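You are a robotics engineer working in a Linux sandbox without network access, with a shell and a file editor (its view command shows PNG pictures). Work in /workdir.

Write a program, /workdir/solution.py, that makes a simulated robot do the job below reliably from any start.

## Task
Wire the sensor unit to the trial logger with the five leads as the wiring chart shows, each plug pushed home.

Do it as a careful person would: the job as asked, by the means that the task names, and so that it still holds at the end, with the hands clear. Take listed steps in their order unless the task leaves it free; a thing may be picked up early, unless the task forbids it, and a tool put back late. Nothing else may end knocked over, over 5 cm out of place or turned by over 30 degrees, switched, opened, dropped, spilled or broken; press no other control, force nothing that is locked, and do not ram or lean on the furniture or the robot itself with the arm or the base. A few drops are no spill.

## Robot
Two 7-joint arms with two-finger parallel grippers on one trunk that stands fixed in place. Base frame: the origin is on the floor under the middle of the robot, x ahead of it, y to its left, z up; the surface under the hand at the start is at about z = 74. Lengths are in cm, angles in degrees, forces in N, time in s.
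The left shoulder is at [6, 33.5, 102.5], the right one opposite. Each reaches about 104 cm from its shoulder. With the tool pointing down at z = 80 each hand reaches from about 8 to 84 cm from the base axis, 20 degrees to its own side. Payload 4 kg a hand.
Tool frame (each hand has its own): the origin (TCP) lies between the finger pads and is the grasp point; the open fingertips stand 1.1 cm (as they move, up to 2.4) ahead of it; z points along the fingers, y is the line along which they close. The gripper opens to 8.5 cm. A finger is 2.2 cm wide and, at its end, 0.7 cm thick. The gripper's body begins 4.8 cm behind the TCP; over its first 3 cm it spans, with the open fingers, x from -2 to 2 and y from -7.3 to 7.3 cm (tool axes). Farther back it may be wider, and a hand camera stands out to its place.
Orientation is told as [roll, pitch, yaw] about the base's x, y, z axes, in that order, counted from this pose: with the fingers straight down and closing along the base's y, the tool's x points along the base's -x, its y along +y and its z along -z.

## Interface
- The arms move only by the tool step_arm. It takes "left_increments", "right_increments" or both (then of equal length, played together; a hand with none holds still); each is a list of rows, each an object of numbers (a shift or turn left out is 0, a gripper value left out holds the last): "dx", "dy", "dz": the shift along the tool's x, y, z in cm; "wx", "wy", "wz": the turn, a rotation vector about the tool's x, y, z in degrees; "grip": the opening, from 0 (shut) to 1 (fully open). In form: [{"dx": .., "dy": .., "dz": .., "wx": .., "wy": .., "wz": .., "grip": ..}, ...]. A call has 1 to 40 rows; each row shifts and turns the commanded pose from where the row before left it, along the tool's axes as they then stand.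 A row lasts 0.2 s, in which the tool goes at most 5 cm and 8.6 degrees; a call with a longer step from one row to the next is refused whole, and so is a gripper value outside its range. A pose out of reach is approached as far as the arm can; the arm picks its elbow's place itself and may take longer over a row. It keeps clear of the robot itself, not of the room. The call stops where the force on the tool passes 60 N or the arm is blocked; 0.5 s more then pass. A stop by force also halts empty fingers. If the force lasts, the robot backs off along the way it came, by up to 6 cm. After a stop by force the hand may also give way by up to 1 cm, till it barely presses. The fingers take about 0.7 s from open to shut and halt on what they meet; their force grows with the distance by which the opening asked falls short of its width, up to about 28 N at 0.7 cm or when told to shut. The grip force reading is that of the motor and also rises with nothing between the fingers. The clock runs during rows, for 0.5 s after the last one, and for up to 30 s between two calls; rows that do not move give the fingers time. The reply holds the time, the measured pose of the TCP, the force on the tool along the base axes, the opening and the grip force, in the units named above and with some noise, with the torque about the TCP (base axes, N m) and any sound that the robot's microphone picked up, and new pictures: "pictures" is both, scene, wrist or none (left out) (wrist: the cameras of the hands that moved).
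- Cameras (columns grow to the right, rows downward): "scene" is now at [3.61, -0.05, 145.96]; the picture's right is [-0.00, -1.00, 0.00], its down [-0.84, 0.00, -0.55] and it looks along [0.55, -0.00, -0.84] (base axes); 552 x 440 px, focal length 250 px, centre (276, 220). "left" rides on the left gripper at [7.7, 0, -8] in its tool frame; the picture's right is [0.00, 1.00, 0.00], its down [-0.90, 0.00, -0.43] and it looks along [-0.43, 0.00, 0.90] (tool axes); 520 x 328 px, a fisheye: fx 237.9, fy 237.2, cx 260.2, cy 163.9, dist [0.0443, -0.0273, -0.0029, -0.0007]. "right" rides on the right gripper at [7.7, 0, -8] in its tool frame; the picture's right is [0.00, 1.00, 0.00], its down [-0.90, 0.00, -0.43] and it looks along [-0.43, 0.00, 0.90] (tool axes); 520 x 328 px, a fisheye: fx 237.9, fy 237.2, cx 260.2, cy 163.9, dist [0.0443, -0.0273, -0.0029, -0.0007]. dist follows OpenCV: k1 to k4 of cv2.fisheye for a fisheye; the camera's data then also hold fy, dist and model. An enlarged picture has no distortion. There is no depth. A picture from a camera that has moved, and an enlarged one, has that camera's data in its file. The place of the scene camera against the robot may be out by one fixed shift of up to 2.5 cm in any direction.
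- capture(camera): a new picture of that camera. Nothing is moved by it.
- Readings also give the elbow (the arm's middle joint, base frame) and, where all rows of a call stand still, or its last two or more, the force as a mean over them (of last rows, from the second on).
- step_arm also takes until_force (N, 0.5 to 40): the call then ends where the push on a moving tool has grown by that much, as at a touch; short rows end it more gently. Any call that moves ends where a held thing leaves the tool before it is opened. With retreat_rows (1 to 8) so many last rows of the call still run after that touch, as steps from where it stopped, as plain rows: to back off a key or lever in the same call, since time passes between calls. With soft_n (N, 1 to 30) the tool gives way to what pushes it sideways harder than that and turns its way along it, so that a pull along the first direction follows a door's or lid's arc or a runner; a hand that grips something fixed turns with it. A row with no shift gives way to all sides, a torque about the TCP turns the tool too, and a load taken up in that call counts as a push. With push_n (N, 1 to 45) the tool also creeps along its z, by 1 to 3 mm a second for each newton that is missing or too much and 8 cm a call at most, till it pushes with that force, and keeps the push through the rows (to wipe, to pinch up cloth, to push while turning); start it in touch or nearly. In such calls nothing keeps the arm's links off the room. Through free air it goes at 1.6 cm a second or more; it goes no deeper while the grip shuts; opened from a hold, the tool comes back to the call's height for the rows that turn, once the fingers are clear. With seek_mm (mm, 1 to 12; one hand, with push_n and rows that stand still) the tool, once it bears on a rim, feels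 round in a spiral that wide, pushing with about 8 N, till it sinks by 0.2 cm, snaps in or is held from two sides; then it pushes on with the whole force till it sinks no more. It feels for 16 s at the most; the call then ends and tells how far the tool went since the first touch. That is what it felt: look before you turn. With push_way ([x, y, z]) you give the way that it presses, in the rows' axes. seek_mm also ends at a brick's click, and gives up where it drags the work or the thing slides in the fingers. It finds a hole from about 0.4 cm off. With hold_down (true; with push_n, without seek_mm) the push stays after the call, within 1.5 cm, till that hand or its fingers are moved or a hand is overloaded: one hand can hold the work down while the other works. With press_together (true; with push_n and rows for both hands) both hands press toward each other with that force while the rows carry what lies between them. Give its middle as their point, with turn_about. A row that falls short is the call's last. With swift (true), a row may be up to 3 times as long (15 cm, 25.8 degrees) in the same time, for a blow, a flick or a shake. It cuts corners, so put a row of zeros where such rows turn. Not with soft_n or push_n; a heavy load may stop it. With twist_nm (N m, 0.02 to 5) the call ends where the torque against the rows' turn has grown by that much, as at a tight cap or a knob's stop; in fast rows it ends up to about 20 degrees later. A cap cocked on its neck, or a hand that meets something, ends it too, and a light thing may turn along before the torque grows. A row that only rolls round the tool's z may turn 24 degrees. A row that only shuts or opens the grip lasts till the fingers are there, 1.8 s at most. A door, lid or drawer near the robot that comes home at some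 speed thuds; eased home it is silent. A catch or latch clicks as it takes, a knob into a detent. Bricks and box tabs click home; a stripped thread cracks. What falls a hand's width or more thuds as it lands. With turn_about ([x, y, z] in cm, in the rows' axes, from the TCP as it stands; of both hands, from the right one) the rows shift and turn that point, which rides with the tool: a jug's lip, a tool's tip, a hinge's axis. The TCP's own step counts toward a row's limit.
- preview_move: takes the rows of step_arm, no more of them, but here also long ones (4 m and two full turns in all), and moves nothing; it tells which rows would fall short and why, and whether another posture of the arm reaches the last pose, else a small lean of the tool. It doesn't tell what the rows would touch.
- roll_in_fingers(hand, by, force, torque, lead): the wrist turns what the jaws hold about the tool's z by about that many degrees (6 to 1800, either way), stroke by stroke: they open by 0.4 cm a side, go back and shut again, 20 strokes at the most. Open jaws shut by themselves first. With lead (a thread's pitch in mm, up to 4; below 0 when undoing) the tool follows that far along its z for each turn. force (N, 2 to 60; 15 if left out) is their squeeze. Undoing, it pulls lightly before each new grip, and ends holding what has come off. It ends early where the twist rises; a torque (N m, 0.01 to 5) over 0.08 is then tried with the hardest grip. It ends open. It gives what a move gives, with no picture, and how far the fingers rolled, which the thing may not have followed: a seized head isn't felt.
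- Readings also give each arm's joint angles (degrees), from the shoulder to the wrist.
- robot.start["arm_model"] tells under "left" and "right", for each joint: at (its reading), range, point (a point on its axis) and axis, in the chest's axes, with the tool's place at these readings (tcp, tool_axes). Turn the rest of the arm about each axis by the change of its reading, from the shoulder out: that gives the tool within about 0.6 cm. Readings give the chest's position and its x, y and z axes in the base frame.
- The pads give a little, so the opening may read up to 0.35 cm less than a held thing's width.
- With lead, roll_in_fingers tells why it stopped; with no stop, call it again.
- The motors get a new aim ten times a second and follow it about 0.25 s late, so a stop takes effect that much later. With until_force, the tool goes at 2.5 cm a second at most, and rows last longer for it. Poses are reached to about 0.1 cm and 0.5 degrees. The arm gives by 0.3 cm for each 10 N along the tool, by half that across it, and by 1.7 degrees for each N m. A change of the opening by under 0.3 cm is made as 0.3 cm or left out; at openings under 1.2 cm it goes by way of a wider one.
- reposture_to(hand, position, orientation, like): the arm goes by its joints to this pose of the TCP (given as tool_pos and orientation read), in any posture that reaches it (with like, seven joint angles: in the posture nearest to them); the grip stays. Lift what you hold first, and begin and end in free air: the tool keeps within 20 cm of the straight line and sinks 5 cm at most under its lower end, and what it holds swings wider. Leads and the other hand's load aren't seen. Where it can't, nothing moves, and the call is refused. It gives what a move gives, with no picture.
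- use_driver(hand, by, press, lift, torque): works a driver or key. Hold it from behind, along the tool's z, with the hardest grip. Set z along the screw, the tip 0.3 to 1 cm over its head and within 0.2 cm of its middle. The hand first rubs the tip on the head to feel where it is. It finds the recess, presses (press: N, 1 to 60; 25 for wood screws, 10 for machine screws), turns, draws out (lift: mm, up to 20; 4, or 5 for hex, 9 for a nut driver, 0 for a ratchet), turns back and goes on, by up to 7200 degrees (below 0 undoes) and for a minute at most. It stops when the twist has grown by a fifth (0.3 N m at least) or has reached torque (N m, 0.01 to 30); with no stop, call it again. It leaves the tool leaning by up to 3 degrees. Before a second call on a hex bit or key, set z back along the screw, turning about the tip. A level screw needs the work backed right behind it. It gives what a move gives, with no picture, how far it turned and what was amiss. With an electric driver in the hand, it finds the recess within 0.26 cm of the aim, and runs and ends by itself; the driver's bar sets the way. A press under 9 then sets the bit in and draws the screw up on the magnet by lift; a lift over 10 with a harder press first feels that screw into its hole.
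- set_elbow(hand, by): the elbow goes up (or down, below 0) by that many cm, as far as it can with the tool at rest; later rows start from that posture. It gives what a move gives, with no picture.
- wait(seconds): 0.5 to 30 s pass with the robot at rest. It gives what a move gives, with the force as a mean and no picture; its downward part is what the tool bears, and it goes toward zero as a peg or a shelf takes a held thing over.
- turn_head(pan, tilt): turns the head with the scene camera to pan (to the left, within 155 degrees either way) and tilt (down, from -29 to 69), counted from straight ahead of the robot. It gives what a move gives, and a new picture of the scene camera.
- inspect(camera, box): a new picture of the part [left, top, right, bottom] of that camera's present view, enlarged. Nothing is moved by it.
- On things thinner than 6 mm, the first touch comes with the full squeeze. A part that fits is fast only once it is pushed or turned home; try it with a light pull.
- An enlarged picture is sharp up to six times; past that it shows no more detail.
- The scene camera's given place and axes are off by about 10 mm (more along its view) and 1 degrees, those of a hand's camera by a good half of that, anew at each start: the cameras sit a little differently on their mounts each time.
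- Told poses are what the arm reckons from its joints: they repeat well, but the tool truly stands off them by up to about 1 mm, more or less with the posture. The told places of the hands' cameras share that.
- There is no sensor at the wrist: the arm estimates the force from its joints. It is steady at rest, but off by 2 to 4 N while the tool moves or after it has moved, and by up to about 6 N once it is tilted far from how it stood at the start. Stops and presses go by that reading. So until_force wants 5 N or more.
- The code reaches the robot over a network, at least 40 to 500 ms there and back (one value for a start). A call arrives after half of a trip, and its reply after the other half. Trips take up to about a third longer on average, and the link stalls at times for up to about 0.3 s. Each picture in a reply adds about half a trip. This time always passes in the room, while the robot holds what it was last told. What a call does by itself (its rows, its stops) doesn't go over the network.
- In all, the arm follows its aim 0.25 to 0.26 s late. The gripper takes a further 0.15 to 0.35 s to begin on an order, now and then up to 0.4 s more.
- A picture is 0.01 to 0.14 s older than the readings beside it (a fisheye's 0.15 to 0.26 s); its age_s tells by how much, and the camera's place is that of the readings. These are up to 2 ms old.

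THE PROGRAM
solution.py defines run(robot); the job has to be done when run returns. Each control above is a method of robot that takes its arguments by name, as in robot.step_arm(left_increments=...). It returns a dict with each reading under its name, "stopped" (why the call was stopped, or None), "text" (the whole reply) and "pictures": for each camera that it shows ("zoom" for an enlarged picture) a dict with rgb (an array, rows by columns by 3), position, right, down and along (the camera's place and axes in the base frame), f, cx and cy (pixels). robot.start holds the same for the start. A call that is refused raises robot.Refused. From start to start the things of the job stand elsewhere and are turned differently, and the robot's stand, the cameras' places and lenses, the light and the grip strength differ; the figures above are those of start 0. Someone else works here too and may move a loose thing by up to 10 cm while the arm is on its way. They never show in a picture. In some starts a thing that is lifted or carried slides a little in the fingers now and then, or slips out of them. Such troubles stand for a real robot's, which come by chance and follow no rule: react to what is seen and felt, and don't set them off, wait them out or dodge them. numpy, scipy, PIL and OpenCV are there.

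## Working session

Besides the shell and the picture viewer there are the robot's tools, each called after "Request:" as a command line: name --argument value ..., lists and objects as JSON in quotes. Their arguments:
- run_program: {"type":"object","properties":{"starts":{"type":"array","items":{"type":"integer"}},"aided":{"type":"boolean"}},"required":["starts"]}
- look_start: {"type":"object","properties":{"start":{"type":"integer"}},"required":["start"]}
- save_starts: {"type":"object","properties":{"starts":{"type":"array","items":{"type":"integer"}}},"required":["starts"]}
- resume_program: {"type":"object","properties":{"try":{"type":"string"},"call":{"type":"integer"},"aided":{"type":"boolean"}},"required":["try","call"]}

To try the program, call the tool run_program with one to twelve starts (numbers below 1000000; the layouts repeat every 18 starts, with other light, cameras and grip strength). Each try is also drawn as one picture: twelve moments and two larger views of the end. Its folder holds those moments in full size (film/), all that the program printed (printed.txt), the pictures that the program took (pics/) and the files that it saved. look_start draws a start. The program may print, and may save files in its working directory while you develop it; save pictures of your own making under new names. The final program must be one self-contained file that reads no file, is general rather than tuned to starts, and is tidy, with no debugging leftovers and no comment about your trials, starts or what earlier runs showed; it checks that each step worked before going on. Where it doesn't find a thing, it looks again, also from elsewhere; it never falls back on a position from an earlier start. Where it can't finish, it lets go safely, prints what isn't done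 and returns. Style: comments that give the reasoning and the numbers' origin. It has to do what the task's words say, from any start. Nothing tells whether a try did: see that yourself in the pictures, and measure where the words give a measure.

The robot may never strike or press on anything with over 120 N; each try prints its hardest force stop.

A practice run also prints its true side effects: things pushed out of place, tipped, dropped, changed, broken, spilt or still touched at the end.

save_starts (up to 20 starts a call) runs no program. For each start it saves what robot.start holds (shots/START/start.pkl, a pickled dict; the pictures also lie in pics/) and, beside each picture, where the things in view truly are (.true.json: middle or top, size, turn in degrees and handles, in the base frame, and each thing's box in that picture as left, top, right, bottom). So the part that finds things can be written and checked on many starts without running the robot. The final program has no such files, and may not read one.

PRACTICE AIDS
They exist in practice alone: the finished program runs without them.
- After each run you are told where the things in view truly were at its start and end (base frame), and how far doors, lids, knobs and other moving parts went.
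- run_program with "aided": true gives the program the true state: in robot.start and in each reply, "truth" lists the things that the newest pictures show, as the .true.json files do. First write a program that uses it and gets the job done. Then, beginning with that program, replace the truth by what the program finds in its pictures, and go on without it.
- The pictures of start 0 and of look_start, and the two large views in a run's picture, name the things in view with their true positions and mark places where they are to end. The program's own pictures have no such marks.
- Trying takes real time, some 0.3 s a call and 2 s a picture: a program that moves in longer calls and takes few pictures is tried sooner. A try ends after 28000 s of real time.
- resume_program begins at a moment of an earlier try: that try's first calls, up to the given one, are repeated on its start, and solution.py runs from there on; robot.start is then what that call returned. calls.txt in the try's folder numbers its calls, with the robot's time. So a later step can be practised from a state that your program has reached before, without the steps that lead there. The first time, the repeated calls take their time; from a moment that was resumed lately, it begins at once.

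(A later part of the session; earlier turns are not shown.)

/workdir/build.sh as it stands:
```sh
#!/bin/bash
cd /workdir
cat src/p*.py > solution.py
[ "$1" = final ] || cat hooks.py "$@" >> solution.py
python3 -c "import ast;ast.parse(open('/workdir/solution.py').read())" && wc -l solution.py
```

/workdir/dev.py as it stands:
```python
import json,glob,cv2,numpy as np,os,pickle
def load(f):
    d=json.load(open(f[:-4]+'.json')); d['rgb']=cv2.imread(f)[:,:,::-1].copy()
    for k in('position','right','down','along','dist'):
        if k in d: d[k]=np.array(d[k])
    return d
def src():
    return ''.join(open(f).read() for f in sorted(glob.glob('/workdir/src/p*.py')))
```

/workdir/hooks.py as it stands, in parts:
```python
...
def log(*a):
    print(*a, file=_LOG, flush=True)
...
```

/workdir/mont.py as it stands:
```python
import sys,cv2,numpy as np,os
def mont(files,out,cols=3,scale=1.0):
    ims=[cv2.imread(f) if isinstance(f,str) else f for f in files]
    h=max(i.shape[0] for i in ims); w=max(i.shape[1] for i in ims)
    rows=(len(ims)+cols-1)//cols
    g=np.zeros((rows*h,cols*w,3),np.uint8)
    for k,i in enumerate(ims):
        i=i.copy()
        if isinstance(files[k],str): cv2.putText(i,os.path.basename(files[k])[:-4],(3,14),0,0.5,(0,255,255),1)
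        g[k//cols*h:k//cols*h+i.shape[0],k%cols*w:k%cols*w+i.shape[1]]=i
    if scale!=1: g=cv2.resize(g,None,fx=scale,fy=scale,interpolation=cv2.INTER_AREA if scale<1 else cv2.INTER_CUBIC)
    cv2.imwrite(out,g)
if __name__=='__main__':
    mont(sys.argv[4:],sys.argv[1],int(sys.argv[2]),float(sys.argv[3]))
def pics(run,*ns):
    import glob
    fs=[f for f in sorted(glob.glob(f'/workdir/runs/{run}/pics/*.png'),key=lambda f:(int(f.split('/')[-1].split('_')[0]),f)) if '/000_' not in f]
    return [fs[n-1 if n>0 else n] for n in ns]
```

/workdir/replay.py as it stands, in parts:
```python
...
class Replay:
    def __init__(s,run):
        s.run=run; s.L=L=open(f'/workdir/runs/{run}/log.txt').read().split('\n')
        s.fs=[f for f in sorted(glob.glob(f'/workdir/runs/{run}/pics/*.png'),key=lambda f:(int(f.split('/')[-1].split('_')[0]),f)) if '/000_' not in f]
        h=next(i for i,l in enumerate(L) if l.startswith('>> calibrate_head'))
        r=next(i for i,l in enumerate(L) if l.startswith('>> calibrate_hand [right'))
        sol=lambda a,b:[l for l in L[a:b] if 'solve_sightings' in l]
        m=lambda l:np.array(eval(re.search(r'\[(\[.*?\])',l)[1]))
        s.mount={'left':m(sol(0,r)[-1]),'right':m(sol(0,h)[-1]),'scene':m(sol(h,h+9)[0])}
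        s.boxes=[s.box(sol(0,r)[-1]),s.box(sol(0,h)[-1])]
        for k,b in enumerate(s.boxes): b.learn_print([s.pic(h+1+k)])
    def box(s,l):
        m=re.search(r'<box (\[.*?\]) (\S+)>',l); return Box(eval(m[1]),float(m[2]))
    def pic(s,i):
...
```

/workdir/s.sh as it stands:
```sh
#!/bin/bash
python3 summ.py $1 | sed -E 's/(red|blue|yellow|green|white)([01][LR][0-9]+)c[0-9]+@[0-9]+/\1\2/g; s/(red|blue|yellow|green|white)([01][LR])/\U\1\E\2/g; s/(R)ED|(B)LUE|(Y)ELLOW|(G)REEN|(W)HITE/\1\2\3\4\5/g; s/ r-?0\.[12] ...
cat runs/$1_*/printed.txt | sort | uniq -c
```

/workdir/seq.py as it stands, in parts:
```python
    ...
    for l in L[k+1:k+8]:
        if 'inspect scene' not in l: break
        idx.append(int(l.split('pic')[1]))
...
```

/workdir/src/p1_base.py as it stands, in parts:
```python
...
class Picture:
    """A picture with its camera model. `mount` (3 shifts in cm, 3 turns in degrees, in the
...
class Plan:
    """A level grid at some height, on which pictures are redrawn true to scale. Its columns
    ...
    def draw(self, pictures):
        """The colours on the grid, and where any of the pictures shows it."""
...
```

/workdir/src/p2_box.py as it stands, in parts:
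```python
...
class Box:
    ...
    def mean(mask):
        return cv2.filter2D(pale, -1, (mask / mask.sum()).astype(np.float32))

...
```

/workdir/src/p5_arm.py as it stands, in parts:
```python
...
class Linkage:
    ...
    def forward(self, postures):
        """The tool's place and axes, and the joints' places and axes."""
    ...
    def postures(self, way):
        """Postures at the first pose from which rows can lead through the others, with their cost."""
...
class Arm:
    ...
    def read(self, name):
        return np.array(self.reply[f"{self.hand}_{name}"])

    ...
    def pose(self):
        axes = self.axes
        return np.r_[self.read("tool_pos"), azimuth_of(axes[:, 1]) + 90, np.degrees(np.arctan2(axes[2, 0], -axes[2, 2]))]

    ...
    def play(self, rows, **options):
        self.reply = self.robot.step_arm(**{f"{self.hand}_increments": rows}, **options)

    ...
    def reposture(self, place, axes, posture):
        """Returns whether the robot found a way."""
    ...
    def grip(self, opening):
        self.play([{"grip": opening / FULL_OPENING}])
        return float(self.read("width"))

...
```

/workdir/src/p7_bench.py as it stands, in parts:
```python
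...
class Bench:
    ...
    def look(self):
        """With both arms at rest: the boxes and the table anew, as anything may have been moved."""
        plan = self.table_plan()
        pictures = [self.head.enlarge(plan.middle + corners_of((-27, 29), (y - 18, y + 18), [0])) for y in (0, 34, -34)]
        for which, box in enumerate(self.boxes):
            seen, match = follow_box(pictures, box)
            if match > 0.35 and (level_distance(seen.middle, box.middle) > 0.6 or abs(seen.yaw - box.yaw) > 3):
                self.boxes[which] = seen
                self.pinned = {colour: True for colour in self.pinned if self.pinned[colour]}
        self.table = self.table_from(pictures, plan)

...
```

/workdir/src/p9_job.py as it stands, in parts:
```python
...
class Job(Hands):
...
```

```bash
cd /workdir && cat src/p6_table.py src/p4_chart.py; sed -n 1,94p src/p2_box.py
```

```text
# ---------------------------------------------------------------------------
# What is where on the bench
# ---------------------------------------------------------------------------
def corners_of(xs, ys, zs):
    return np.array(list(itertools.product(xs, ys, zs)), float)


def solve_sightings(sightings, boxes, mount, mount_spread, box_spread):
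    """The camera's mount and the boxes' poses that explain ring sightings, each given as (picture,
    box index, socket index, pixel). Also gives the median miss in pixels."""
    def unpack(x):
        return (mount + x[:6] * mount_spread,
                [b.moved(b.middle + d[:3], b.yaw + d[3]) for b, d in zip(boxes, x[6:].reshape(-1, 4) * box_spread)])

    def misses(x):
        trial, moved = unpack(x)
        return np.array([picture.remounted(trial).project(moved[which].socket(index)) - pixel
                         for picture, which, index, pixel in sightings])

    def residuals(x):
        miss = misses(x).ravel() / 0.4             # rings are found to about 0.4 px
        return np.r_[miss / (1 + (miss / 2) ** 2) ** 0.25, x]

    x = least_squares(residuals, np.zeros(6 + 4 * len(boxes))).x
    return *unpack(x), float(np.median(np.linalg.norm(misses(x), axis=1)))


class Table:
    """The table top as some pictures show it, redrawn level at the height of lying plugs."""

    def __init__(self, pictures, plan, boxes, standing):
        self.plan, self.boxes, self.eye = plan, boxes, pictures[0].position
        rgb, seen = plan.draw(pictures)
        self.behind_box = [self.shadow_of(box.corners(0.15)) for box in boxes]
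        self.open = seen & ~np.any(self.behind_box, 0)
        near_boxes = np.min([box.distance(plan.points[::4, ::4]) for box in boxes], 0) < 45
        sample = rgb[::4, ::4][self.open[::4, ::4] & near_boxes]
        brightness = sample.sum(1)
        self.colour = np.median(sample[brightness > 0.6 * np.percentile(brightness, 75)], 0)
        # Shadows are soft, so the table's brightness round about tells how much light a cell gets.
        light = rgb.sum(2) / self.colour.sum()
        bare = np.float32(self.open & (np.abs(light - 0.87) < 0.37))
        shade = (blur(light * bare, 1.5 / plan.step) + 0.02) / (blur(bare, 1.5 / plan.step) + 0.02)
        self.maps = colour_maps(rgb, self.colour * shade[..., None])
        for socket in standing:                    # plugs that are in are no longer looked for
            seen &= ~self.shadow_of(socket + corners_of((-1.2, 1.2), (-1.2, 1.2), (0, 4.5)))
        for values in self.maps.values():
            values *= seen
        self.maps["red"] *= ~self.behind_box[0]
        for hidden in self.behind_box:
            self.maps["white"] *= ~hidden
            self.maps["black"] *= ~hidden

    def shadow_of(self, points):
        """The cells that a convex thing hides from the camera."""
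        rays = points - self.eye
        ground = self.eye + rays * ((self.plan.middle[2] - self.eye[2]) / np.minimum(rays[:, 2:], -0.5))
        mask = np.zeros(self.plan.points.shape[:2], np.uint8)
        return cv2.fillConvexPoly(mask, cv2.convexHull(np.round(self.plan.cell(ground)).astype(np.int32)), 1) > 0

    def plugs(self, colour, least=0.68):
        return [plug for score, plug in find_plugs(self.plan, self.maps, colour) if score > least]

    def crowding(self, plug):
        """The area (cm^2) of other leads where the fingers come down beside the barrel."""
        along, across = np.meshgrid(np.arange(-2.4, 0.6, 0.1), np.arange(-2.2, 2.21, 0.1))
        points = plug.at(along) + across[..., None] * unit(np.cross(UP, plug.axis))
        others = np.max([self.maps[colour] for colour in COLOURS if colour != plug.colour], 0)
        values = cv2.remap(others, self.plan.cell(points).astype(np.float32), None, cv2.INTER_LINEAR)
        return float(values[(values > 0.4) & (np.abs(across) > 0.6)].sum() * 0.01)

    def trace(self, first, second):
        """The cord between two plugs: the cheapest path, where its own colour is cheap, and other
        cords and the boxes, which may hide it, cost less than bare table."""
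        own = self.maps[first.colour]
        cover = np.max([self.maps[colour] for colour in COLOURS] + self.behind_box, 0)
        cost = cv2.resize(1 + (1 - blur(own, 0.6)) ** 2 * (30 - 20 * cover), None, fx=0.5, fy=0.5,
                          interpolation=cv2.INTER_AREA)
        index = np.arange(cost.size).reshape(cost.shape)
        pairs = [(index[:, :-1], index[:, 1:], 1), (index[:-1], index[1:], 1),
                 (index[:-1, :-1], index[1:, 1:], 1.41), (index[:-1, 1:], index[1:, :-1], 1.41)]
        a, b = (np.concatenate([pair[k].ravel() for pair in pairs]) for k in (0, 1))
        lengths = np.concatenate([np.full(pair[0].size, pair[2]) for pair in pairs])
        graph = csr_matrix(((cost.flat[a] + cost.flat[b]) * lengths, (a, b)), (cost.size,) * 2)
        cells = (self.plan.cell([first.at(-3.0), second.at(-3.0)])[:, ::-1] / 2).astype(int)
        start, node = np.ravel_multi_index(cells.T, cost.shape, mode="clip")
        before = dijkstra(graph, directed=False, indices=start, return_predecessors=True)[1]
        path = [node]
        while path[-1] != start:
            path.append(before[path[-1]])
        return self.plan.place(2 * np.array(np.unravel_index(path[::-1], cost.shape)[::-1]).T + 0.5)

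    def along(self, image, points):
        return cv2.remap(image, self.plan.cell(points)[None].astype(np.float32), None, cv2.INTER_LINEAR)[0]

    def is_covered(self, colour, cord):
        """Whether another lead lies over a cord: a crossing hides 0.25 cm of it or more."""
        gone = self.along(cv2.dilate(self.maps[colour], np.ones((2, 2))), cord) < 0.3
        return any(2 * self.plan.step * self.along(self.maps[other], cord)[gone].sum() > 0.15
                   for other in COLOURS if other != colour)

    def room(self, colour):
        """For each cell, how far it is from the nearest other lead."""
        others = np.max([self.maps[other] for other in COLOURS if other != colour], 0)
        return cv2.distanceTransform((others < 0.5).astype(np.uint8), cv2.DIST_L2, 5) * self.plan.step

    def box_over(self, cord, margin):
        """The index of a box that a cord comes nearer than `margin`, which is below zero under it."""
        return next((k for k, box in enumerate(self.boxes) if box.distance(cord + 1.7 * UP).min() < margin), None)


# ---------------------------------------------------------------------------
# The wiring chart. Each row has a sensor label, a swatch in the lead's colour and a logger label.
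# The words are set in the same type as on the boxes, so they are matched as shapes.
# ---------------------------------------------------------------------------
def find_swatches(picture, table, boxes):
    """The corners (top left, top right, bottom right, bottom left) of the four coloured swatches."""
    maps = colour_maps(picture.rgb, table)
    allowed = np.ones(picture.rgb.shape[:2], np.uint8)
    for box in boxes:
        cv2.fillConvexPoly(allowed, cv2.convexHull(picture.project(box.corners(0.5)).astype(np.int32)), 0)
    pixels_per_cm = picture.focal[0] / np.linalg.norm(boxes[0].middle - picture.position)
    bridge = np.ones((3, 2 * int(5 * pixels_per_cm) + 1), np.uint8)     # across the word on a swatch
    colours, patches = COLOURS[:4], []
    for colour in colours:
        mask = cv2.morphologyEx((maps[colour] > 0.6) * allowed, cv2.MORPH_CLOSE, bridge)
        quads = []
        for contour in cv2.findContours(mask, cv2.RETR_EXTERNAL, cv2.CHAIN_APPROX_NONE)[0]:
            points = contour[:, 0].astype(float)
            quad = points[(points @ np.array([[-1, -1], [1, -1], [1, 1], [-1, 1]]).T).argmax(0)]
            if cv2.contourArea(contour) > max(15 * pixels_per_cm ** 2, 0.6 * cv2.contourArea(np.float32(quad))):
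                quads.append(quad)
        patches.append(quads)
    # The swatches stand in one column; other coloured things in the room do not.
    columns = sorted(itertools.product(*patches), key=lambda quads: np.std(quads, 0).sum())
    if not columns:
        raise Trouble("the chart's swatches are not in view")
    return dict(zip(colours, columns[0]))


def word_shape(ink):
    """The word in a strip (ink high), cut to its size and scaled to a common one; None if blank."""
    paper, full = np.percentile(ink, [40, 98])
    ink = np.clip((ink - paper) / max(full - paper, 1e-3), 0, 1).astype(np.float32)
    _, _, stats, _ = cv2.connectedComponentsWithStats((ink > 0.5).astype(np.uint8))
    height = len(ink)
    letters = np.array([(x, y, x + w, y + h) for x, y, w, h, _ in stats[1:] if y > 0 and y + h < height < 5 * h])
    if len(letters) == 0:
        return None
    (left, top), (right, bottom) = letters[:, :2].min(0), letters[:, 2:].max(0)
    shape = blur(cv2.resize(ink[top:bottom, left:right], (96, 24), interpolation=cv2.INTER_AREA), 1.6).ravel()
    return unit(shape - shape.mean())


def read_labels(pictures, box):
    """The shapes of the five words in front of a box's sockets."""
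    plans = [Plan(box.point((index - 2) * PITCH, -2.6), box.yaw, (1.95, 1.1), 0.03) for index in range(5)]
    shapes = [word_shape(paleness(plan.draw(pictures)[0])) for plan in plans]
    if any(shape is None for shape in shapes):
        raise Trouble("a socket's label is not legible")
    return np.array(shapes)


def match_words(words, labels):
    """Which label each word is, and the worst of the five likenesses. What all five have in
    common (such as a leading "CH") is taken off first, so that only their differences count."""
    if any(word is None for word in words):
        return None, -1.0
    likeness = unit(words - np.mean(words, 0)) @ unit(labels - labels.mean(0)).T
    rows, order = linear_sum_assignment(-likeness)
    return order, likeness[rows, order].min()


def read_chart(picture, swatches, labels):
    """For each lead's colour, its socket's index on the sensor unit and on the logger."""
    colours = sorted(swatches, key=lambda colour: swatches[colour][:, 1].mean())
    ends = np.array([[(swatches[c][0] + swatches[c][3]) / 2, (swatches[c][1] + swatches[c][2]) / 2] for c in colours])
    # The white swatch does not stand out from the card: its row is the one left over. The chart
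    # is redrawn square for each place that this row might have, and the words decide.
    width, pitch, readings = 240, 80, []
    for white in range(5):
        rows = [row for row in range(5) if row != white]
        square = np.array([[(width, (row + 0.5) * pitch), (2 * width, (row + 0.5) * pitch)] for row in rows])
        homography, _ = cv2.findHomography(ends.reshape(-1, 2), square.reshape(-1, 2))
        ink = -cv2.warpPerspective(picture.rgb, homography, (3 * width, 5 * pitch)).mean(2).reshape(5, pitch, -1)
        strips = (ink[:, :, int(0.22 * width):int(0.98 * width)], ink[:, :, int(2.03 * width):int(2.65 * width)])
        orders, likenesses = zip(*(match_words([word_shape(row) for row in strip], words)
                                   for strip, words in zip(strips, labels)))
        readings.append((min(likenesses), colours[:white] + ["white"] + colours[white:], orders))
    likeness, colours, orders = max(readings, key=lambda reading: reading[0])
    if likeness < 0.5:
        raise Trouble("the chart's words do not match the labels")
    return {colour: (int(orders[0][row]), int(orders[1][row])) for row, colour in enumerate(colours)}


# ---------------------------------------------------------------------------
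# The two boxes
# ---------------------------------------------------------------------------
PRINT_STEP = 0.15        # cm a cell; the lettering's strokes are about this wide


class Box:
    """`middle` is the middle socket's mouth; `yaw` points along the row of sockets, to the
    right as one reads the labels. The labels are on the side that faces the robot."""

    def __init__(self, middle, yaw, print_=None):
        self.middle, self.yaw, self.print = np.array(middle, float), float(yaw), print_

    def moved(self, middle, yaw):
        return Box(middle, yaw, self.print)

    def learn_print(self, pictures):
        self.print = print_of(*self.top_plan(PRINT_STEP, -0.4).draw(pictures), PRINT_STEP)

    def point(self, right, back=0.0, up=0.0):
        right, back, up = (np.asarray(v, float)[..., None] for v in (right, back, up))
        return self.middle + right * heading(self.yaw) + back * heading(self.yaw + 90) + up * UP

    def local(self, points):
        return (points - self.middle) @ np.array([heading(self.yaw), heading(self.yaw + 90), UP]).T

    def socket(self, index):
        return self.point((np.asarray(index) - 2) * PITCH)

    def corners(self, margin=0.0):
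        signs = np.array(list(itertools.product((-1, 1), (-1, 1), (0, -1))))
        return self.point(*(signs * [BOX_HALF_LENGTH + margin, BOX_HALF_WIDTH + margin, BOX_HEIGHT]).T)

    def distance(self, points):
        """From the box's surface; below zero inside it."""
        d = (np.abs(self.local(points) + [0, 0, BOX_HEIGHT / 2])
             - [BOX_HALF_LENGTH, BOX_HALF_WIDTH, BOX_HEIGHT / 2])
        return np.linalg.norm(np.maximum(d, 0), axis=-1) + np.minimum(d.max(-1), 0)

    def top_plan(self, step, margin=0.0):
        return Plan(self.middle, self.yaw, (BOX_HALF_LENGTH + margin, BOX_HALF_WIDTH + margin), step)


def paleness(rgb):
    """High on the white rings and print, low on both the red and the dark top."""
    return rgb[..., 1:].min(-1)


def ring_response(rgb, step):
    """How much each cell of a plan looks like a socket: a pale ring, dark inside and all round."""
    pale = np.log(paleness(rgb) + 15)
    n = int(1.6 / step)
    x, y = np.meshgrid(*[np.arange(-n, n + 1) * step] * 2)
    r, quarter = np.hypot(x, y), (np.arctan2(y, x) + np.pi / 4) // (np.pi / 2) % 4

    def mean(mask):
        return cv2.filter2D(pale, -1, (mask / mask.sum()).astype(np.float32))

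    ring = (r > HOLE_RADIUS + 0.1) & (r < RING_RADIUS - 0.1)
    around = (r > RING_RADIUS + 0.15) & (r < 1.6)
    rims = np.min([mean(ring & (quarter == k)) - mean(around & (quarter == k)) for k in range(4)], 0)
    return np.maximum(np.minimum(rims, 2 * (mean(ring) - mean(r < HOLE_RADIUS - 0.1))), 0)


def is_free(picture, socket):
    """A free socket responds with 0.45 or more, one with a plug in it with under 0.25."""
    plan = Plan(socket, 0, (2.2, 2.2), 0.1)
    response = ring_response(plan.draw([picture])[0], plan.step)
    return response[np.linalg.norm(plan.points - socket, axis=2) < 0.4].max() > 0.4


def find_rows(picture, plan):
    """The two best rows of five free sockets on a plan, as (score, box, whether it is red)."""
    rgb, seen = plan.draw([picture])
    response = cv2.dilate(ring_response(rgb, plan.step) * seen, np.ones((3, 3), np.uint8))
    best, best_yaw = np.zeros_like(response), np.zeros_like(response)
    for yaw in np.arange(-150.0, -29.0, 1.5):       # the labels face the robot, within 60 degrees
        stride = plan.directions @ heading(yaw) * PITCH / plan.step
        five = [cv2.warpAffine(response, np.c_[np.eye(2), k * stride], response.shape[::-1]) for k in range(-2, 3)]
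        total = 0.5 * (np.mean(five, 0) + np.min(five, 0))
        best_yaw[total > best] = yaw
        best = np.maximum(best, total)
    best, rows = blur(best, 1.0), []
    for _ in range(2):
        row, column = np.unravel_index(best.argmax(), best.shape)
        box = Box(plan.place((column, row)), float(best_yaw[row, column]))
        top = box.distance(plan.points) < 0.1
        red, green, _ = np.median(rgb[top], 0)
        rows.append((float(best[row, column]), box, bool(red > 1.6 * green)))
        best[box.distance(plan.points) < 4] = 0
    return rows
```

```bash
cd /workdir && cat > x_drop.py <<'EOF'

_LIMIT = 1200
_S = dict(n=0, stage=None, h=None)
def _drop(arm, why):
    log(">> DROP", why)
    _S["stage"] = None
    arm.grip(3.0); arm.play([{}] * 3); arm.grip(0)
_pi = Job.plug_in
def _pi2(self, plug, which, plan):
    if _S["h"] is None: _S["h"] = int(abs(self.robot.start["left_tool_pos"][0]) * 100)
    _S["n"] += 1
    _S["stage"] = ("carry", "front", "hover")[(_S["n"] // 3 + _S["h"]) % 3] if _S["n"] in (3, 7, 11) else None
    _S["held"] = False
    return _pi(self, plug, which, plan)
Job.plug_in = _pi2
_sw = Arm.swing
def _sw2(self, postures, pose):
    if _S["stage"] == "carry" and self.read("finger_force") > 10:
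        _sw(self, postures, pose) if False else None
        path = np.linspace(self.posture, postures[0], 3)
        places, axes, _, _ = self.linkage.forward(path)
        self.reposture(places[1], axes[1], path[1])
        _drop(self, "carry")
    _sw(self, postures, pose)
    if _S["stage"] == "front" and self.read("finger_force") > 10: _drop(self, "front")
Arm.swing = _sw2
_pic = Arm.picture
def _pic2(self, box=None):
    if _S["stage"] == "hover" and box is not None and self.pose[4] < 0: _drop(self, "hover")
    return _pic(self, box)
Arm.picture = _pic2
EOF
./build.sh x_drop.py
```

```text
1917 solution.py
```

Request:
run_program --starts '[2,4,11,13,17,7]'

```text
start 2: the program ran to its end; ended at 1896 s after 1003 calls; force stops 0; side effects: none; picture: runs/026_start2/film.png
truly, at the start (base frame, cm): red lead middle [40.8, 10.3, 74.3]; red plug middle [40.0, 35.1, 74.7], turned -179.0 degrees; red plug middle [41.6, -14.6, 74.7], turned 2.0 degrees; blue lead middle [53.5, 11.5, 74.3]; blue plug middle [55.0, 36.4, 74.7], turned 176.0 degrees; blue plug middle [52.1, -13.3, 74.7], turned -3.0 degrees; yellow lead middle [31.5, 9.5, 74.3]; yellow plug middle [30.5, 34.4, 74.7], turned -178.0 degrees; yellow plug middle [32.4, -15.4, 74.7], turned 3.0 degrees; green lead middle [48.3, -1.5, 74.3]; green plug middle [44.9, 23.2, 74.7], turned -173.0 degrees; green plug middle [51.7, -26.1, 74.7], turned 8.0 degrees; white lead middle [35.6, -4.8, 74.3]; white plug middle [34.5, 20.0, 74.7], turned -178.0 degrees; white plug middle [36.8, -29.7, 74.7], turned 3.0 degrees; trial logger middle [64.4, -6.8, 76.4], turned -81.0 degrees
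truly, at the end (base frame, cm): red lead middle [58.4, 11.8, 80.9]; red plug middle [60.1, 26.2, 79.4], turned 13.0 degrees; red plug middle [59.4, -1.6, 79.4], turned -156.0 degrees; blue lead middle [59.9, 0.5, 80.9]; blue plug middle [58.2, 2.2, 79.7], turned -5.0 degrees; blue plug middle [72.0, 7.8, 74.7], turned 125.0 degrees; yellow lead middle [64.3, 5.4, 82.7]; yellow plug middle [59.8, 18.2, 79.4], turned -12.0 degrees; yellow plug middle [61.9, -9.2, 79.4], turned -120.0 degrees; green lead middle [62.0, 2.5, 82.3]; green plug middle [59.6, 14.2, 79.4], turned 25.0 degrees; green plug middle [63.1, -13.0, 79.4], turned -157.0 degrees; white lead middle [50.7, -5.6, 77.4]; white plug middle [35.2, -20.8, 74.7], turned 126.0 degrees; white plug middle [52.1, -5.4, 76.6], turned 152.0 degrees
Setback: the white plug is not in the fingers.
Setback: the blue plug is not in the fingers.
Setback: the white plug is no longer there.
Setback: the white plug is no longer there.
Setback: the white plug is no longer there.
Setback: the white plug is no longer there.
Setback: the white plug is no longer there.
Setback: the white plug is no longer there.
Setback: the white plug is no longer there.
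Not done: the blue lead is not in the sensor unit.
Not done: the blue lead is not in the trial logger.
Not done: the white lead is not in the sensor unit.
Not done: the white lead is not in the trial logger.

start 4: the program ran to its end; ended at 2489 s after 1204 calls; force stops 0; side effects: lg sensor was pushed out of place; lg logger was pushed out of place; picture: runs/026_start4/film.png
truly, at the start (base frame, cm): red lead middle [47.8, -1.4, 74.4]; red plug middle [52.8, 22.9, 74.7], turned 168.0 degrees; red plug middle [44.3, -25.9, 74.7], turned -8.0 degrees; blue lead middle [59.3, 12.9, 74.3]; blue plug middle [59.3, 37.8, 74.7], turned 179.0 degrees; blue plug middle [59.3, -12.0, 74.7], turned 0.0 degrees; yellow lead middle [40.7, 7.3, 74.3]; yellow plug middle [41.5, 32.1, 74.7], turned 178.0 degrees; yellow plug middle [39.9, -17.6, 74.7], turned -1.0 degrees; green lead middle [53.3, 9.3, 74.3]; green plug middle [55.6, 33.8, 74.7], turned -6.0 degrees; green plug middle [49.8, -15.2, 74.7], turned 175.0 degrees; white lead middle [50.1, 1.6, 74.4]; white plug middle [45.7, 26.1, 74.7], turned -173.0 degrees; white plug middle [56.1, -22.5, 74.7], turned 20.0 degrees; sensor unit middle [69.9, 22.3, 76.4], turned -85.0 degrees
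truly, at the end (base frame, cm): red lead middle [57.3, 41.0, 77.3]; red plug middle [61.9, 39.2, 79.4], turned -8.0 degrees; red plug middle [55.1, 49.1, 74.9], turned 24.0 degrees; blue lead middle [52.1, 46.2, 78.0]; blue plug middle [52.6, 55.0, 78.9], turned -92.0 degrees; blue plug middle [63.4, 42.9, 79.4], turned 162.0 degrees; yellow lead middle [57.9, 45.9, 81.2]; yellow plug middle [47.7, 50.1, 79.6], turned -100.0 degrees; green lead middle [53.6, 37.4, 77.8]; green plug middle [52.6, 26.8, 80.0], turned -151.0 degrees; green plug middle [57.4, 28.1, 80.2], turned -167.0 degrees; white lead middle [53.9, 50.9, 84.3]; white plug middle [44.1, 57.3, 79.6], turned -152.0 degrees; white plug middle [60.4, 35.5, 79.4], turned 166.0 degrees; trial logger middle [60.4, 35.5, 76.4], turned -112.0 degrees; sensor unit middle [47.7, 50.0, 76.6], turned 116.0 degrees
Setback: the fingers came down on something.
Setback: the red plug is not in the fingers.
Setback: the red plug is not in the fingers.
Setback: the fingers came down on something.
Setback: the fingers came down on something.
Setback: the fingers came down on something.
Setback: the fingers came down on something.
Setback: the fingers came down on something.
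Setback: the fingers came down on something.
Setback: the fingers came down on something.
Setback: the green plug is no longer there.
Setback: the red plug is no longer there.
Setback: the fingers came down on something.
Setback: the fingers came down on something.
Setback: the fingers came down on something.
Setback: the fingers came down on something.
Setback: the fingers came down on something.
Setback: the fingers came down on something.
Setback: the fingers came down on something.
Setback: the red plug is no longer there.
Setback: the red plug is no longer there.
Setback: the red plug is no longer there.
Setback: the green plug is no longer there.
Setback: the red plug is no longer there.
Setback: the box is not where it was.
Setback: the red plug is no longer there.
Setback: the box is not where it was.
Setback: the red plug is no longer there.
Setback: the left arm was stopped on its way.
Setback: the green plug is no longer there.
Setback: the green plug is no longer there.
Setback: the green plug is no longer there.
Setback: the green plug is no longer there.
Setback: the green plug is no longer there.
Setback: the red plug is no longer there.
Not done: the red lead is not in the sensor unit.
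Not done: the green lead is not in the sensor unit.
Not done: the green lead is not in the trial logger.
^^^^^^^^^^^^^^^^^^^^^^^^^
  File "solution.py", line 1835, in call
    if s.n > _LIMIT: raise RuntimeError('call limit')
                     ^^^^^^^^^^^^^^^^^^^^^^^^^^^^^^^^
RuntimeError: call limit

start 11: the program ran to its end; ended at 1593 s after 858 calls; force stops 0; side effects: none; picture: runs/026_start11/film.png
truly, at the start (base frame, cm): red lead middle [42.1, -5.2, 74.3]; red plug middle [36.1, 18.6, 74.7], turned -167.0 degrees; red plug middle [41.4, -29.6, 74.7], turned -14.0 degrees; blue lead middle [47.0, 9.8, 74.3]; blue plug middle [46.5, 34.7, 74.7], turned -179.0 degrees; blue plug middle [47.6, -15.1, 74.7], turned 2.0 degrees; yellow lead middle [30.8, 8.3, 74.3]; yellow plug middle [35.6, 32.2, 74.7], turned 177.0 degrees; yellow plug middle [25.3, -15.5, 74.7], turned -4.0 degrees; green lead middle [41.1, 3.5, 74.4]; green plug middle [39.8, 26.7, 74.7], turned 26.0 degrees; green plug middle [38.1, -20.6, 74.7], turned -176.0 degrees; white lead middle [29.7, 6.7, 74.4]; white plug middle [30.6, 31.0, 74.7], turned 158.0 degrees; white plug middle [29.4, -17.9, 74.7], turned -13.0 degrees; trial logger middle [56.5, -6.8, 76.4], turned -85.0 degrees
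truly, at the end (base frame, cm): red lead middle [45.2, 3.3, 76.6]; red plug middle [63.5, 3.1, 76.3], turned -159.0 degrees; red plug middle [30.4, 20.3, 74.7], turned -163.0 degrees; blue lead middle [61.0, 8.7, 81.1]; blue plug middle [56.1, 21.6, 79.4], turned -9.0 degrees; blue plug middle [55.7, 1.2, 79.4], turned 142.0 degrees; yellow lead middle [59.8, 2.6, 82.8]; yellow plug middle [55.6, 17.6, 79.4], turned 19.0 degrees; yellow plug middle [56.7, -10.7, 79.4], turned 139.0 degrees; green lead middle [56.1, -0.4, 82.2]; green plug middle [57.1, -14.7, 79.4], turned -68.0 degrees; green plug middle [55.1, 13.7, 79.4], turned -144.0 degrees; white lead middle [61.7, 1.5, 80.3]; white plug middle [54.6, 9.7, 79.4], turned -16.0 degrees; white plug middle [56.4, -6.8, 79.4], turned -168.0 degrees
Setback: the yellow plug is not in the fingers.
Setback: the green plug is not in the fingers.
Setback: the green plug is no longer there.
Setback: the red plug is not in the fingers.
Not done: the red lead is not in the sensor unit.
Not done: the red lead is not in the trial logger.

start 13: the program ran to its end; ended at 1158 s after 598 calls; force stops 0; side effects: none; picture: runs/026_start13/film.png
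truly, at the start (base frame, cm): red lead middle [47.1, 0.1, 74.3]; red plug middle [45.1, 24.9, 74.7], turned -176.0 degrees; red plug middle [49.1, -24.7, 74.7], turned 5.0 degrees; blue lead middle [56.2, 9.2, 74.3]; blue plug middle [55.7, 34.2, 74.7], turned 1.0 degrees; blue plug middle [55.8, -15.7, 74.7], turned 178.0 degrees; yellow lead middle [35.0, 16.5, 74.3]; yellow plug middle [34.6, 41.4, 74.7], turned -180.0 degrees; yellow plug middle [35.5, -8.3, 74.7], turned 1.0 degrees; green lead middle [54.6, 0.2, 74.3]; green plug middle [49.9, 24.6, 74.7], turned -169.0 degrees; green plug middle [59.5, -24.2, 74.7], turned 12.0 degrees; white lead middle [40.4, 16.7, 74.3]; white plug middle [40.5, 41.5, 74.7], turned 179.0 degrees; white plug middle [40.3, -8.2, 74.7], turned 0.0 degrees; sensor unit middle [65.8, 22.6, 76.4], turned -84.0 degrees
truly, at the end (base frame, cm): red lead middle [69.2, 17.3, 88.8]; red plug middle [65.0, 30.6, 79.4], turned 72.0 degrees; red plug middle [65.0, 1.5, 79.4], turned 179.0 degrees; blue lead middle [66.1, 19.8, 84.0]; blue plug middle [65.4, 26.6, 79.4], turned 21.0 degrees; blue plug middle [65.0, 5.5, 79.4], turned -166.0 degrees; yellow lead middle [71.0, 7.5, 87.0]; yellow plug middle [65.0, -6.5, 79.4], turned -165.0 degrees; green lead middle [65.4, 11.4, 82.4]; green plug middle [66.3, 18.6, 79.4], turned 179.0 degrees; green plug middle [54.8, -5.8, 75.7], turned 127.0 degrees; white lead middle [71.8, 9.3, 88.1]; white plug middle [66.7, 14.7, 79.4], turned 93.0 degrees; white plug middle [65.0, -2.5, 79.4], turned -179.0 degrees
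Setback: the white plug is not in the fingers.
Setback: the red plug is not in the fingers.
Setback: the green plug is not in the fingers.
Not done: the green lead is not in the trial logger.

start 17: the program ran to its end; ended at 1044 s after 602 calls; force stops 0; side effects: none; picture: runs/026_start17/film.png
truly, at the start (base frame, cm): red lead middle [46.3, -2.2, 74.3]; red plug middle [47.0, 22.7, 74.7], turned 178.0 degrees; red plug middle [45.6, -27.0, 74.7], turned -1.0 degrees; blue lead middle [55.3, -5.4, 74.3]; blue plug middle [54.3, 19.5, 74.7], turned -178.0 degrees; blue plug middle [56.4, -30.3, 74.7], turned 3.0 degrees; yellow lead middle [35.2, -6.3, 74.3]; yellow plug middle [35.2, 18.6, 74.7], turned 180.0 degrees; yellow plug middle [35.3, -31.2, 74.7], turned 1.0 degrees; green lead middle [48.7, -11.6, 74.3]; green plug middle [48.2, 13.3, 74.7], turned -179.0 degrees; green plug middle [49.3, -36.5, 74.7], turned 2.0 degrees; white lead middle [40.2, -8.1, 74.3]; white plug middle [40.8, 16.8, 74.7], turned 178.0 degrees; white plug middle [39.6, -33.0, 74.7], turned -1.0 degrees; trial logger middle [65.0, -17.5, 76.4], turned -90.0 degrees
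truly, at the end (base frame, cm): red lead middle [64.4, 1.2, 84.0]; red plug middle [62.8, 15.7, 79.4], turned 0.0 degrees; red plug middle [65.0, -13.5, 79.4], turned -174.0 degrees; blue lead middle [63.3, 0.3, 83.9]; blue plug middle [62.9, 11.7, 79.4], turned -40.0 degrees; blue plug middle [65.0, -9.5, 79.4], turned -151.0 degrees; yellow lead middle [69.8, -7.0, 86.9]; yellow plug middle [63.0, 7.7, 79.4], turned -8.0 degrees; yellow plug middle [65.0, -21.5, 79.4], turned -170.0 degrees; green lead middle [65.7, -12.1, 85.1]; green plug middle [63.0, 3.7, 79.4], turned -3.0 degrees; green plug middle [65.0, -25.5, 79.4], turned 148.0 degrees; white lead middle [71.0, -5.7, 87.4]; white plug middle [63.1, -0.3, 79.4], turned 29.0 degrees; white plug middle [65.0, -17.5, 79.4], turned -176.0 degrees
Setback: the white plug is not in the fingers.
Setback: the red plug is not in the fingers.
Setback: the blue plug is not in the fingers.

start 7: the program ran to its end; ended at 1226 s after 626 calls; force stops 0; side effects: none; picture: runs/026_start7/film.png
truly, at the start (base frame, cm): red lead middle [36.2, 3.3, 74.3]; red plug middle [35.2, 28.2, 74.7], turned -178.0 degrees; red plug middle [37.1, -21.6, 74.7], turned 3.0 degrees; blue lead middle [48.5, 14.7, 74.3]; blue plug middle [48.5, 39.6, 74.8], turned 15.0 degrees; blue plug middle [48.1, -10.2, 74.7], turned 179.0 degrees; yellow lead middle [25.7, 12.2, 74.3]; yellow plug middle [24.8, 37.1, 74.7], turned -178.0 degrees; yellow plug middle [26.7, -12.6, 74.7], turned 3.0 degrees; green lead middle [45.7, 1.5, 74.3]; green plug middle [41.9, 26.1, 74.7], turned -172.0 degrees; green plug middle [49.6, -23.1, 74.7], turned 9.0 degrees; white lead middle [31.6, 4.0, 74.3]; white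 plug middle [30.3, 28.9, 74.7], turned -177.0 degrees; white plug middle [32.9, -20.8, 74.7], turned 4.0 degrees; sensor unit middle [54.6, 22.1, 76.4], turned -83.0 degrees
truly, at the end (base frame, cm): red lead middle [56.1, 15.9, 83.9]; red plug middle [53.6, 30.1, 79.4], turned -17.0 degrees; red plug middle [57.4, 1.1, 79.4], turned -172.0 degrees; blue lead middle [43.6, 16.8, 76.0]; blue plug middle [27.0, 23.7, 74.7], turned -140.0 degrees; blue plug middle [55.9, 0.0, 79.5], turned -7.0 degrees; yellow lead middle [62.4, 8.1, 86.0]; yellow plug middle [54.6, 22.2, 79.4], turned 21.0 degrees; yellow plug middle [58.1, -6.9, 79.4], turned 177.0 degrees; green lead middle [61.3, 3.1, 88.2]; green plug middle [58.4, -10.9, 79.4], turned 148.0 degrees; white lead middle [63.9, 4.9, 86.8]; white plug middle [55.6, 14.2, 79.4], turned -124.0 degrees; white plug middle [57.7, -2.9, 79.4], turned -80.0 degrees; sensor unit middle [54.6, 22.2, 76.4], turned -83.0 degrees
Setback: the white plug is not in the fingers.
Setback: the red plug is not in the fingers.
Setback: the blue plug is not in the fingers.
Not done: the blue lead is not in the sensor unit.
Not done: the blue lead is not in the trial logger.
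```

```bash
cd /workdir && python3 summ.py 026 | sed -E 's/(red|blue|yellow|green|white)([01][LR][0-9]+)c[0-9]+@[0-9]+/\1\2/g; s/(red|blue|yellow|green|white)([01][LR])/\U\1\E\2/g; s/(R)ED|(B)LUE|(Y)ELLOW|(G)REEN|(W)HITE/\1\2\3\4\5/g; s/ r-?0\.[12][0-9]//g; s/SHIFT-(.)[a-z]*/sh-\1/g; s/\[(plug_in|shift|try_[a-z_]*|enter_socket|take the [a-z]* plug is no l)[^]]*\]//g; s/ the (.)[a-z]* plug is no longer there/ gone/g; s/take the fingers came down on something/down/g; s/ +/ /g' | cut -c1-900 | grep .; grep -n ">> DROP" runs/026_*/log.txt | sed 's/runs.026_start//; s/.log.txt//; s/>> DROP//' | tr '\n' ' '
```

```text
026_start11 t=1586 W0R50 W1L50 Y0L60 heard: thud@226 sh-y@254 Y0L60 Y1L50 G0R40 G1L40 heard: thud@505 LOOK_CLOSER@527 sh-g@551 [sight_plug gone@556] UNPLUG@575 heard: pop@589 LAY_DOWN@592 sh-g@616 G1L50 sh-g@716 sh-g@750 G0R60 R1R50 nosnap r0.34 RAKE@892 R0R50 [measure_hold the red plug is not in the fingers@957] LOOK_CLOSER@977 UNPLUG@1000 heard: pop@1014 LAY_DOWN@1017 sh-b@1038 sh-b@1068 B0L60 sh-b@1158 B1L50 LOOK_CLOSER@1260 sh-r@1285 TRY_DRAGGING@1314 sh-r@1316 LOOK_CLOSER@1345 TRY_DRAGGING@1365 sh-r@1367 LOOK_CLOSER@1395 sh-r@1417 TRY_DRAGGING@1444 sh-r@1446 LOOK_CLOSER@1476 TRY_DRAGGING@1496 sh-r@1498 LOOK_CLOSER@1527 TRY_DRAGGING@1547 
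026_start13 t=1147 Y0L60 sh-y@137 Y1L50 W0L50 heard: thud@255 W1L50 W0L50 R1R50 R0R50 heard: thud@488 sh-r@511 R0L50 sh-b@601 sh-b@631 B1L50 B0L40 sh-g@782 G0L50 [measure_hold the green plug is not in the fingers@842] LAY_DOWN@846 sh-g@865 sh-g@897 sh-g@929 sh-g@961 sh-g@993 G0R50 
026_start17 t=1042 Y0L50 sh-y@138 Y1R50 W0L50 heard: thud@251 W1R50 sh-w@338 W0R40 R0L50 sh-r@493 R1L50 heard: thud@546 sh-g@573 G0R50 sh-r@673 R1R40 G1R40 sh-b@822 sh-b@851 B1R50 [measure_hold the blue plug is not in the fingers@911] sh-b@929 B0R50 B1L40 REVISIT@1085 
026_start2 t=1894 Y0L60 sh-y@138 Y1L40 W1R50 heard: thud@258 sh-b@280 R1R50 nosnap r0.33 RAKE@357 sh-r@390 sh-r@422 sh-r@456 sh-r@490 R0R50 sh-b@591 sh-b@624 B0L50 B1L50 [measure_hold the blue plug is not in the fingers@749] LOOK_CLOSER@770 UNPLUG@794 heard: pop@807 LAY_DOWN@810 sh-g@835 G1R50 G0R40 sh-b@991 sh-b@1026 sh-b@1061 sh-b@1096 B1L50 nosnap RAKE@1176 LOOK_CLOSER@1208 UNPLUG@1231 LAY_DOWN@1247 TRY_DRAGGING@1265 LOOK_CLOSER@1269 sh-w@1295 TIP_BOX@1307 TRY_DRAGGING@1344 LOOK_CLOSER@1348 sh-w@1371 [sight_plug gone@1376] TRY_DRAGGING@1392 LOOK_CLOSER@1396 sh-w@1419 [sight_plug gone@1424] TRY_DRAGGING@1440 LOOK_CLOSER@1444 sh-w@1470 [sight_plug gone@1475] TRY_DRAGGING@1491 LOOK_CLOSER@1496 sh-w@1522 [sight_plug gone@1527] TRY_DRAGGING@1543 TRY_DRAGGING@1547 sh-w@1549 TRY_DRAGGING@1578 LOOK_CLOSER@1583 sh-w@1606 [sight_plug gone@1612] TRY_DRAGGING@1629 TRY_DRAGGING@1633 sh-w@1635 TRY_
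026_start4 t=2486 REF@46 Y1R50 sh-y@141 [down@151] sh-y@171 Y0L40 R1R50 heard: thud@284 W1R50 W0L40 sh-r@429 sh-r@460 R0L50 sh-r@552 R1L50 [measure_hold the red plug is not in the fingers@616] LOOK_CLOSER@637 UNPLUG@661 LAY_DOWN@677 heard: pop@678 G0L50 [down@706] sh-g@723 G0L50 [down@762] sh-g@779 G1R50 LOOK_CLOSER@870 sh-g@894 UNPLUG@925 LAY_DOWN@941 sh-b@965 B0L50 [down@1004] B1L50 B0L50 [down@1104] sh-b@1121 sh-b@1152 B0L50 [down@1191] B0L50 [down@1216] sh-b@1233 B0L50 [down@1272] sh-b@1289 sh-b@1320 TRY_DRAGGING@1350 sh-r@1352 LOOK_CLOSER@1384 sh-g@1408 [sight_plug gone@1413] TRY_DRAGGING@1431 sh-r@1433 LOOK_CLOSER@1464 TRY_DRAGGING@1487 sh-r@1489 sh-r@1522 sh-r@1553 R1R50 REF@1607 sh-r@1654 [sight_plug gone@1659] sh-r@1678 [down@1688] sh-r@1706 [down@1716] sh-r@1734 [down@1744] R0R50 [down@1771] sh-r@1789 [down@1799] R0R50 [down@1826] R0R50 [down@1853] B0L50 nosnap sh-r@1932 [sight
026_start7 t=1221 Y0R60 sh-y@142 Y1L50 REF@177 W1R50 W0L50 W1L40 R1R50 R0R50 heard: thud@497 R0L50 sh-g@580 G0R50 G1L40 sh-b@737 sh-b@766 sh-b@796 B1L50 [measure_hold the blue plug is not in the fingers@858] LOOK_CLOSER@877 TRY_DRAGGING@897 sh-b@899 LOOK_CLOSER@928 TRY_DRAGGING@948 sh-b@950 LOOK_CLOSER@980 TRY_DRAGGING@1000 sh-b@1002 LOOK_CLOSER@1031 TRY_DRAGGING@1051 sh-b@1053 LOOK_CLOSER@1082 TRY_DRAGGING@1102 
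11:226: carry 11:505: front 11:953: hover 13:255: carry 13:488: front 13:838: hover 17:251: carry 17:546: front 17:907: hover 2:258: front 2:745: hover 4:284: front 4:612: hover 7:262: carry 7:497: front 7:854: hover 
```

```bash
cd /workdir && cat > after.py <<'EOF'
# python3 after.py out run:line ... : crop of the head's first look after that log line
import sys
from dev import *
exec(src())
from mont import *
ims=[]
for a in sys.argv[3:]:
    run,n=a.split(':'); n=int(n); L=open(f'runs/{run}/log.txt').read().split('\n')
    k=next(i for i in range(n,len(L)) if L[i].startswith('>> look ['))
    idx=[int(l.split('pic')[1]) for l in L[k+1:k+4] if 'inspect scene' in l]
    h=max(i for i in range(n) if L[i].startswith('>> calibrate_head'))
    mount=np.array(eval(re.search(r'\[(\[.*?\])',next(l for l in L[h:] if 'solve_sightings' in l))[1]))
    bs=[np.array(eval(re.search(r'<box (\[.*?\])',l)[1])) for l in L[k+1:k+7] if 'follow_box' in l]
    m=np.mean(bs,0); W=float(sys.argv[2])
    plan=Plan([m[0]-4,m[1],74.7],-90,(W,W*0.62),W/240)
    im=np.ascontiguousarray(plan.draw([Picture(load(f),mount) for f in pics(run,*idx)])[0][...,::-1].astype(np.uint8))
    cv2.putText(im,a[9:],(3,290),0,0.5,(0,255,255),1); ims.append(im)
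mont(ims,sys.argv[1],3 if len(ims)>4 else 2,1)
EOF
sed -i '2i import re' after.py; python3 after.py /tmp/a.png 32 026_start11:505 026_start11:953 026_start13:838 026_start17:907 026_start2:258 026_start2:745 026_start4:284 026_start4:612 026_start7:854 026_start7:497 026_start13:488 026_start17:546
```

```text
(no output)
```

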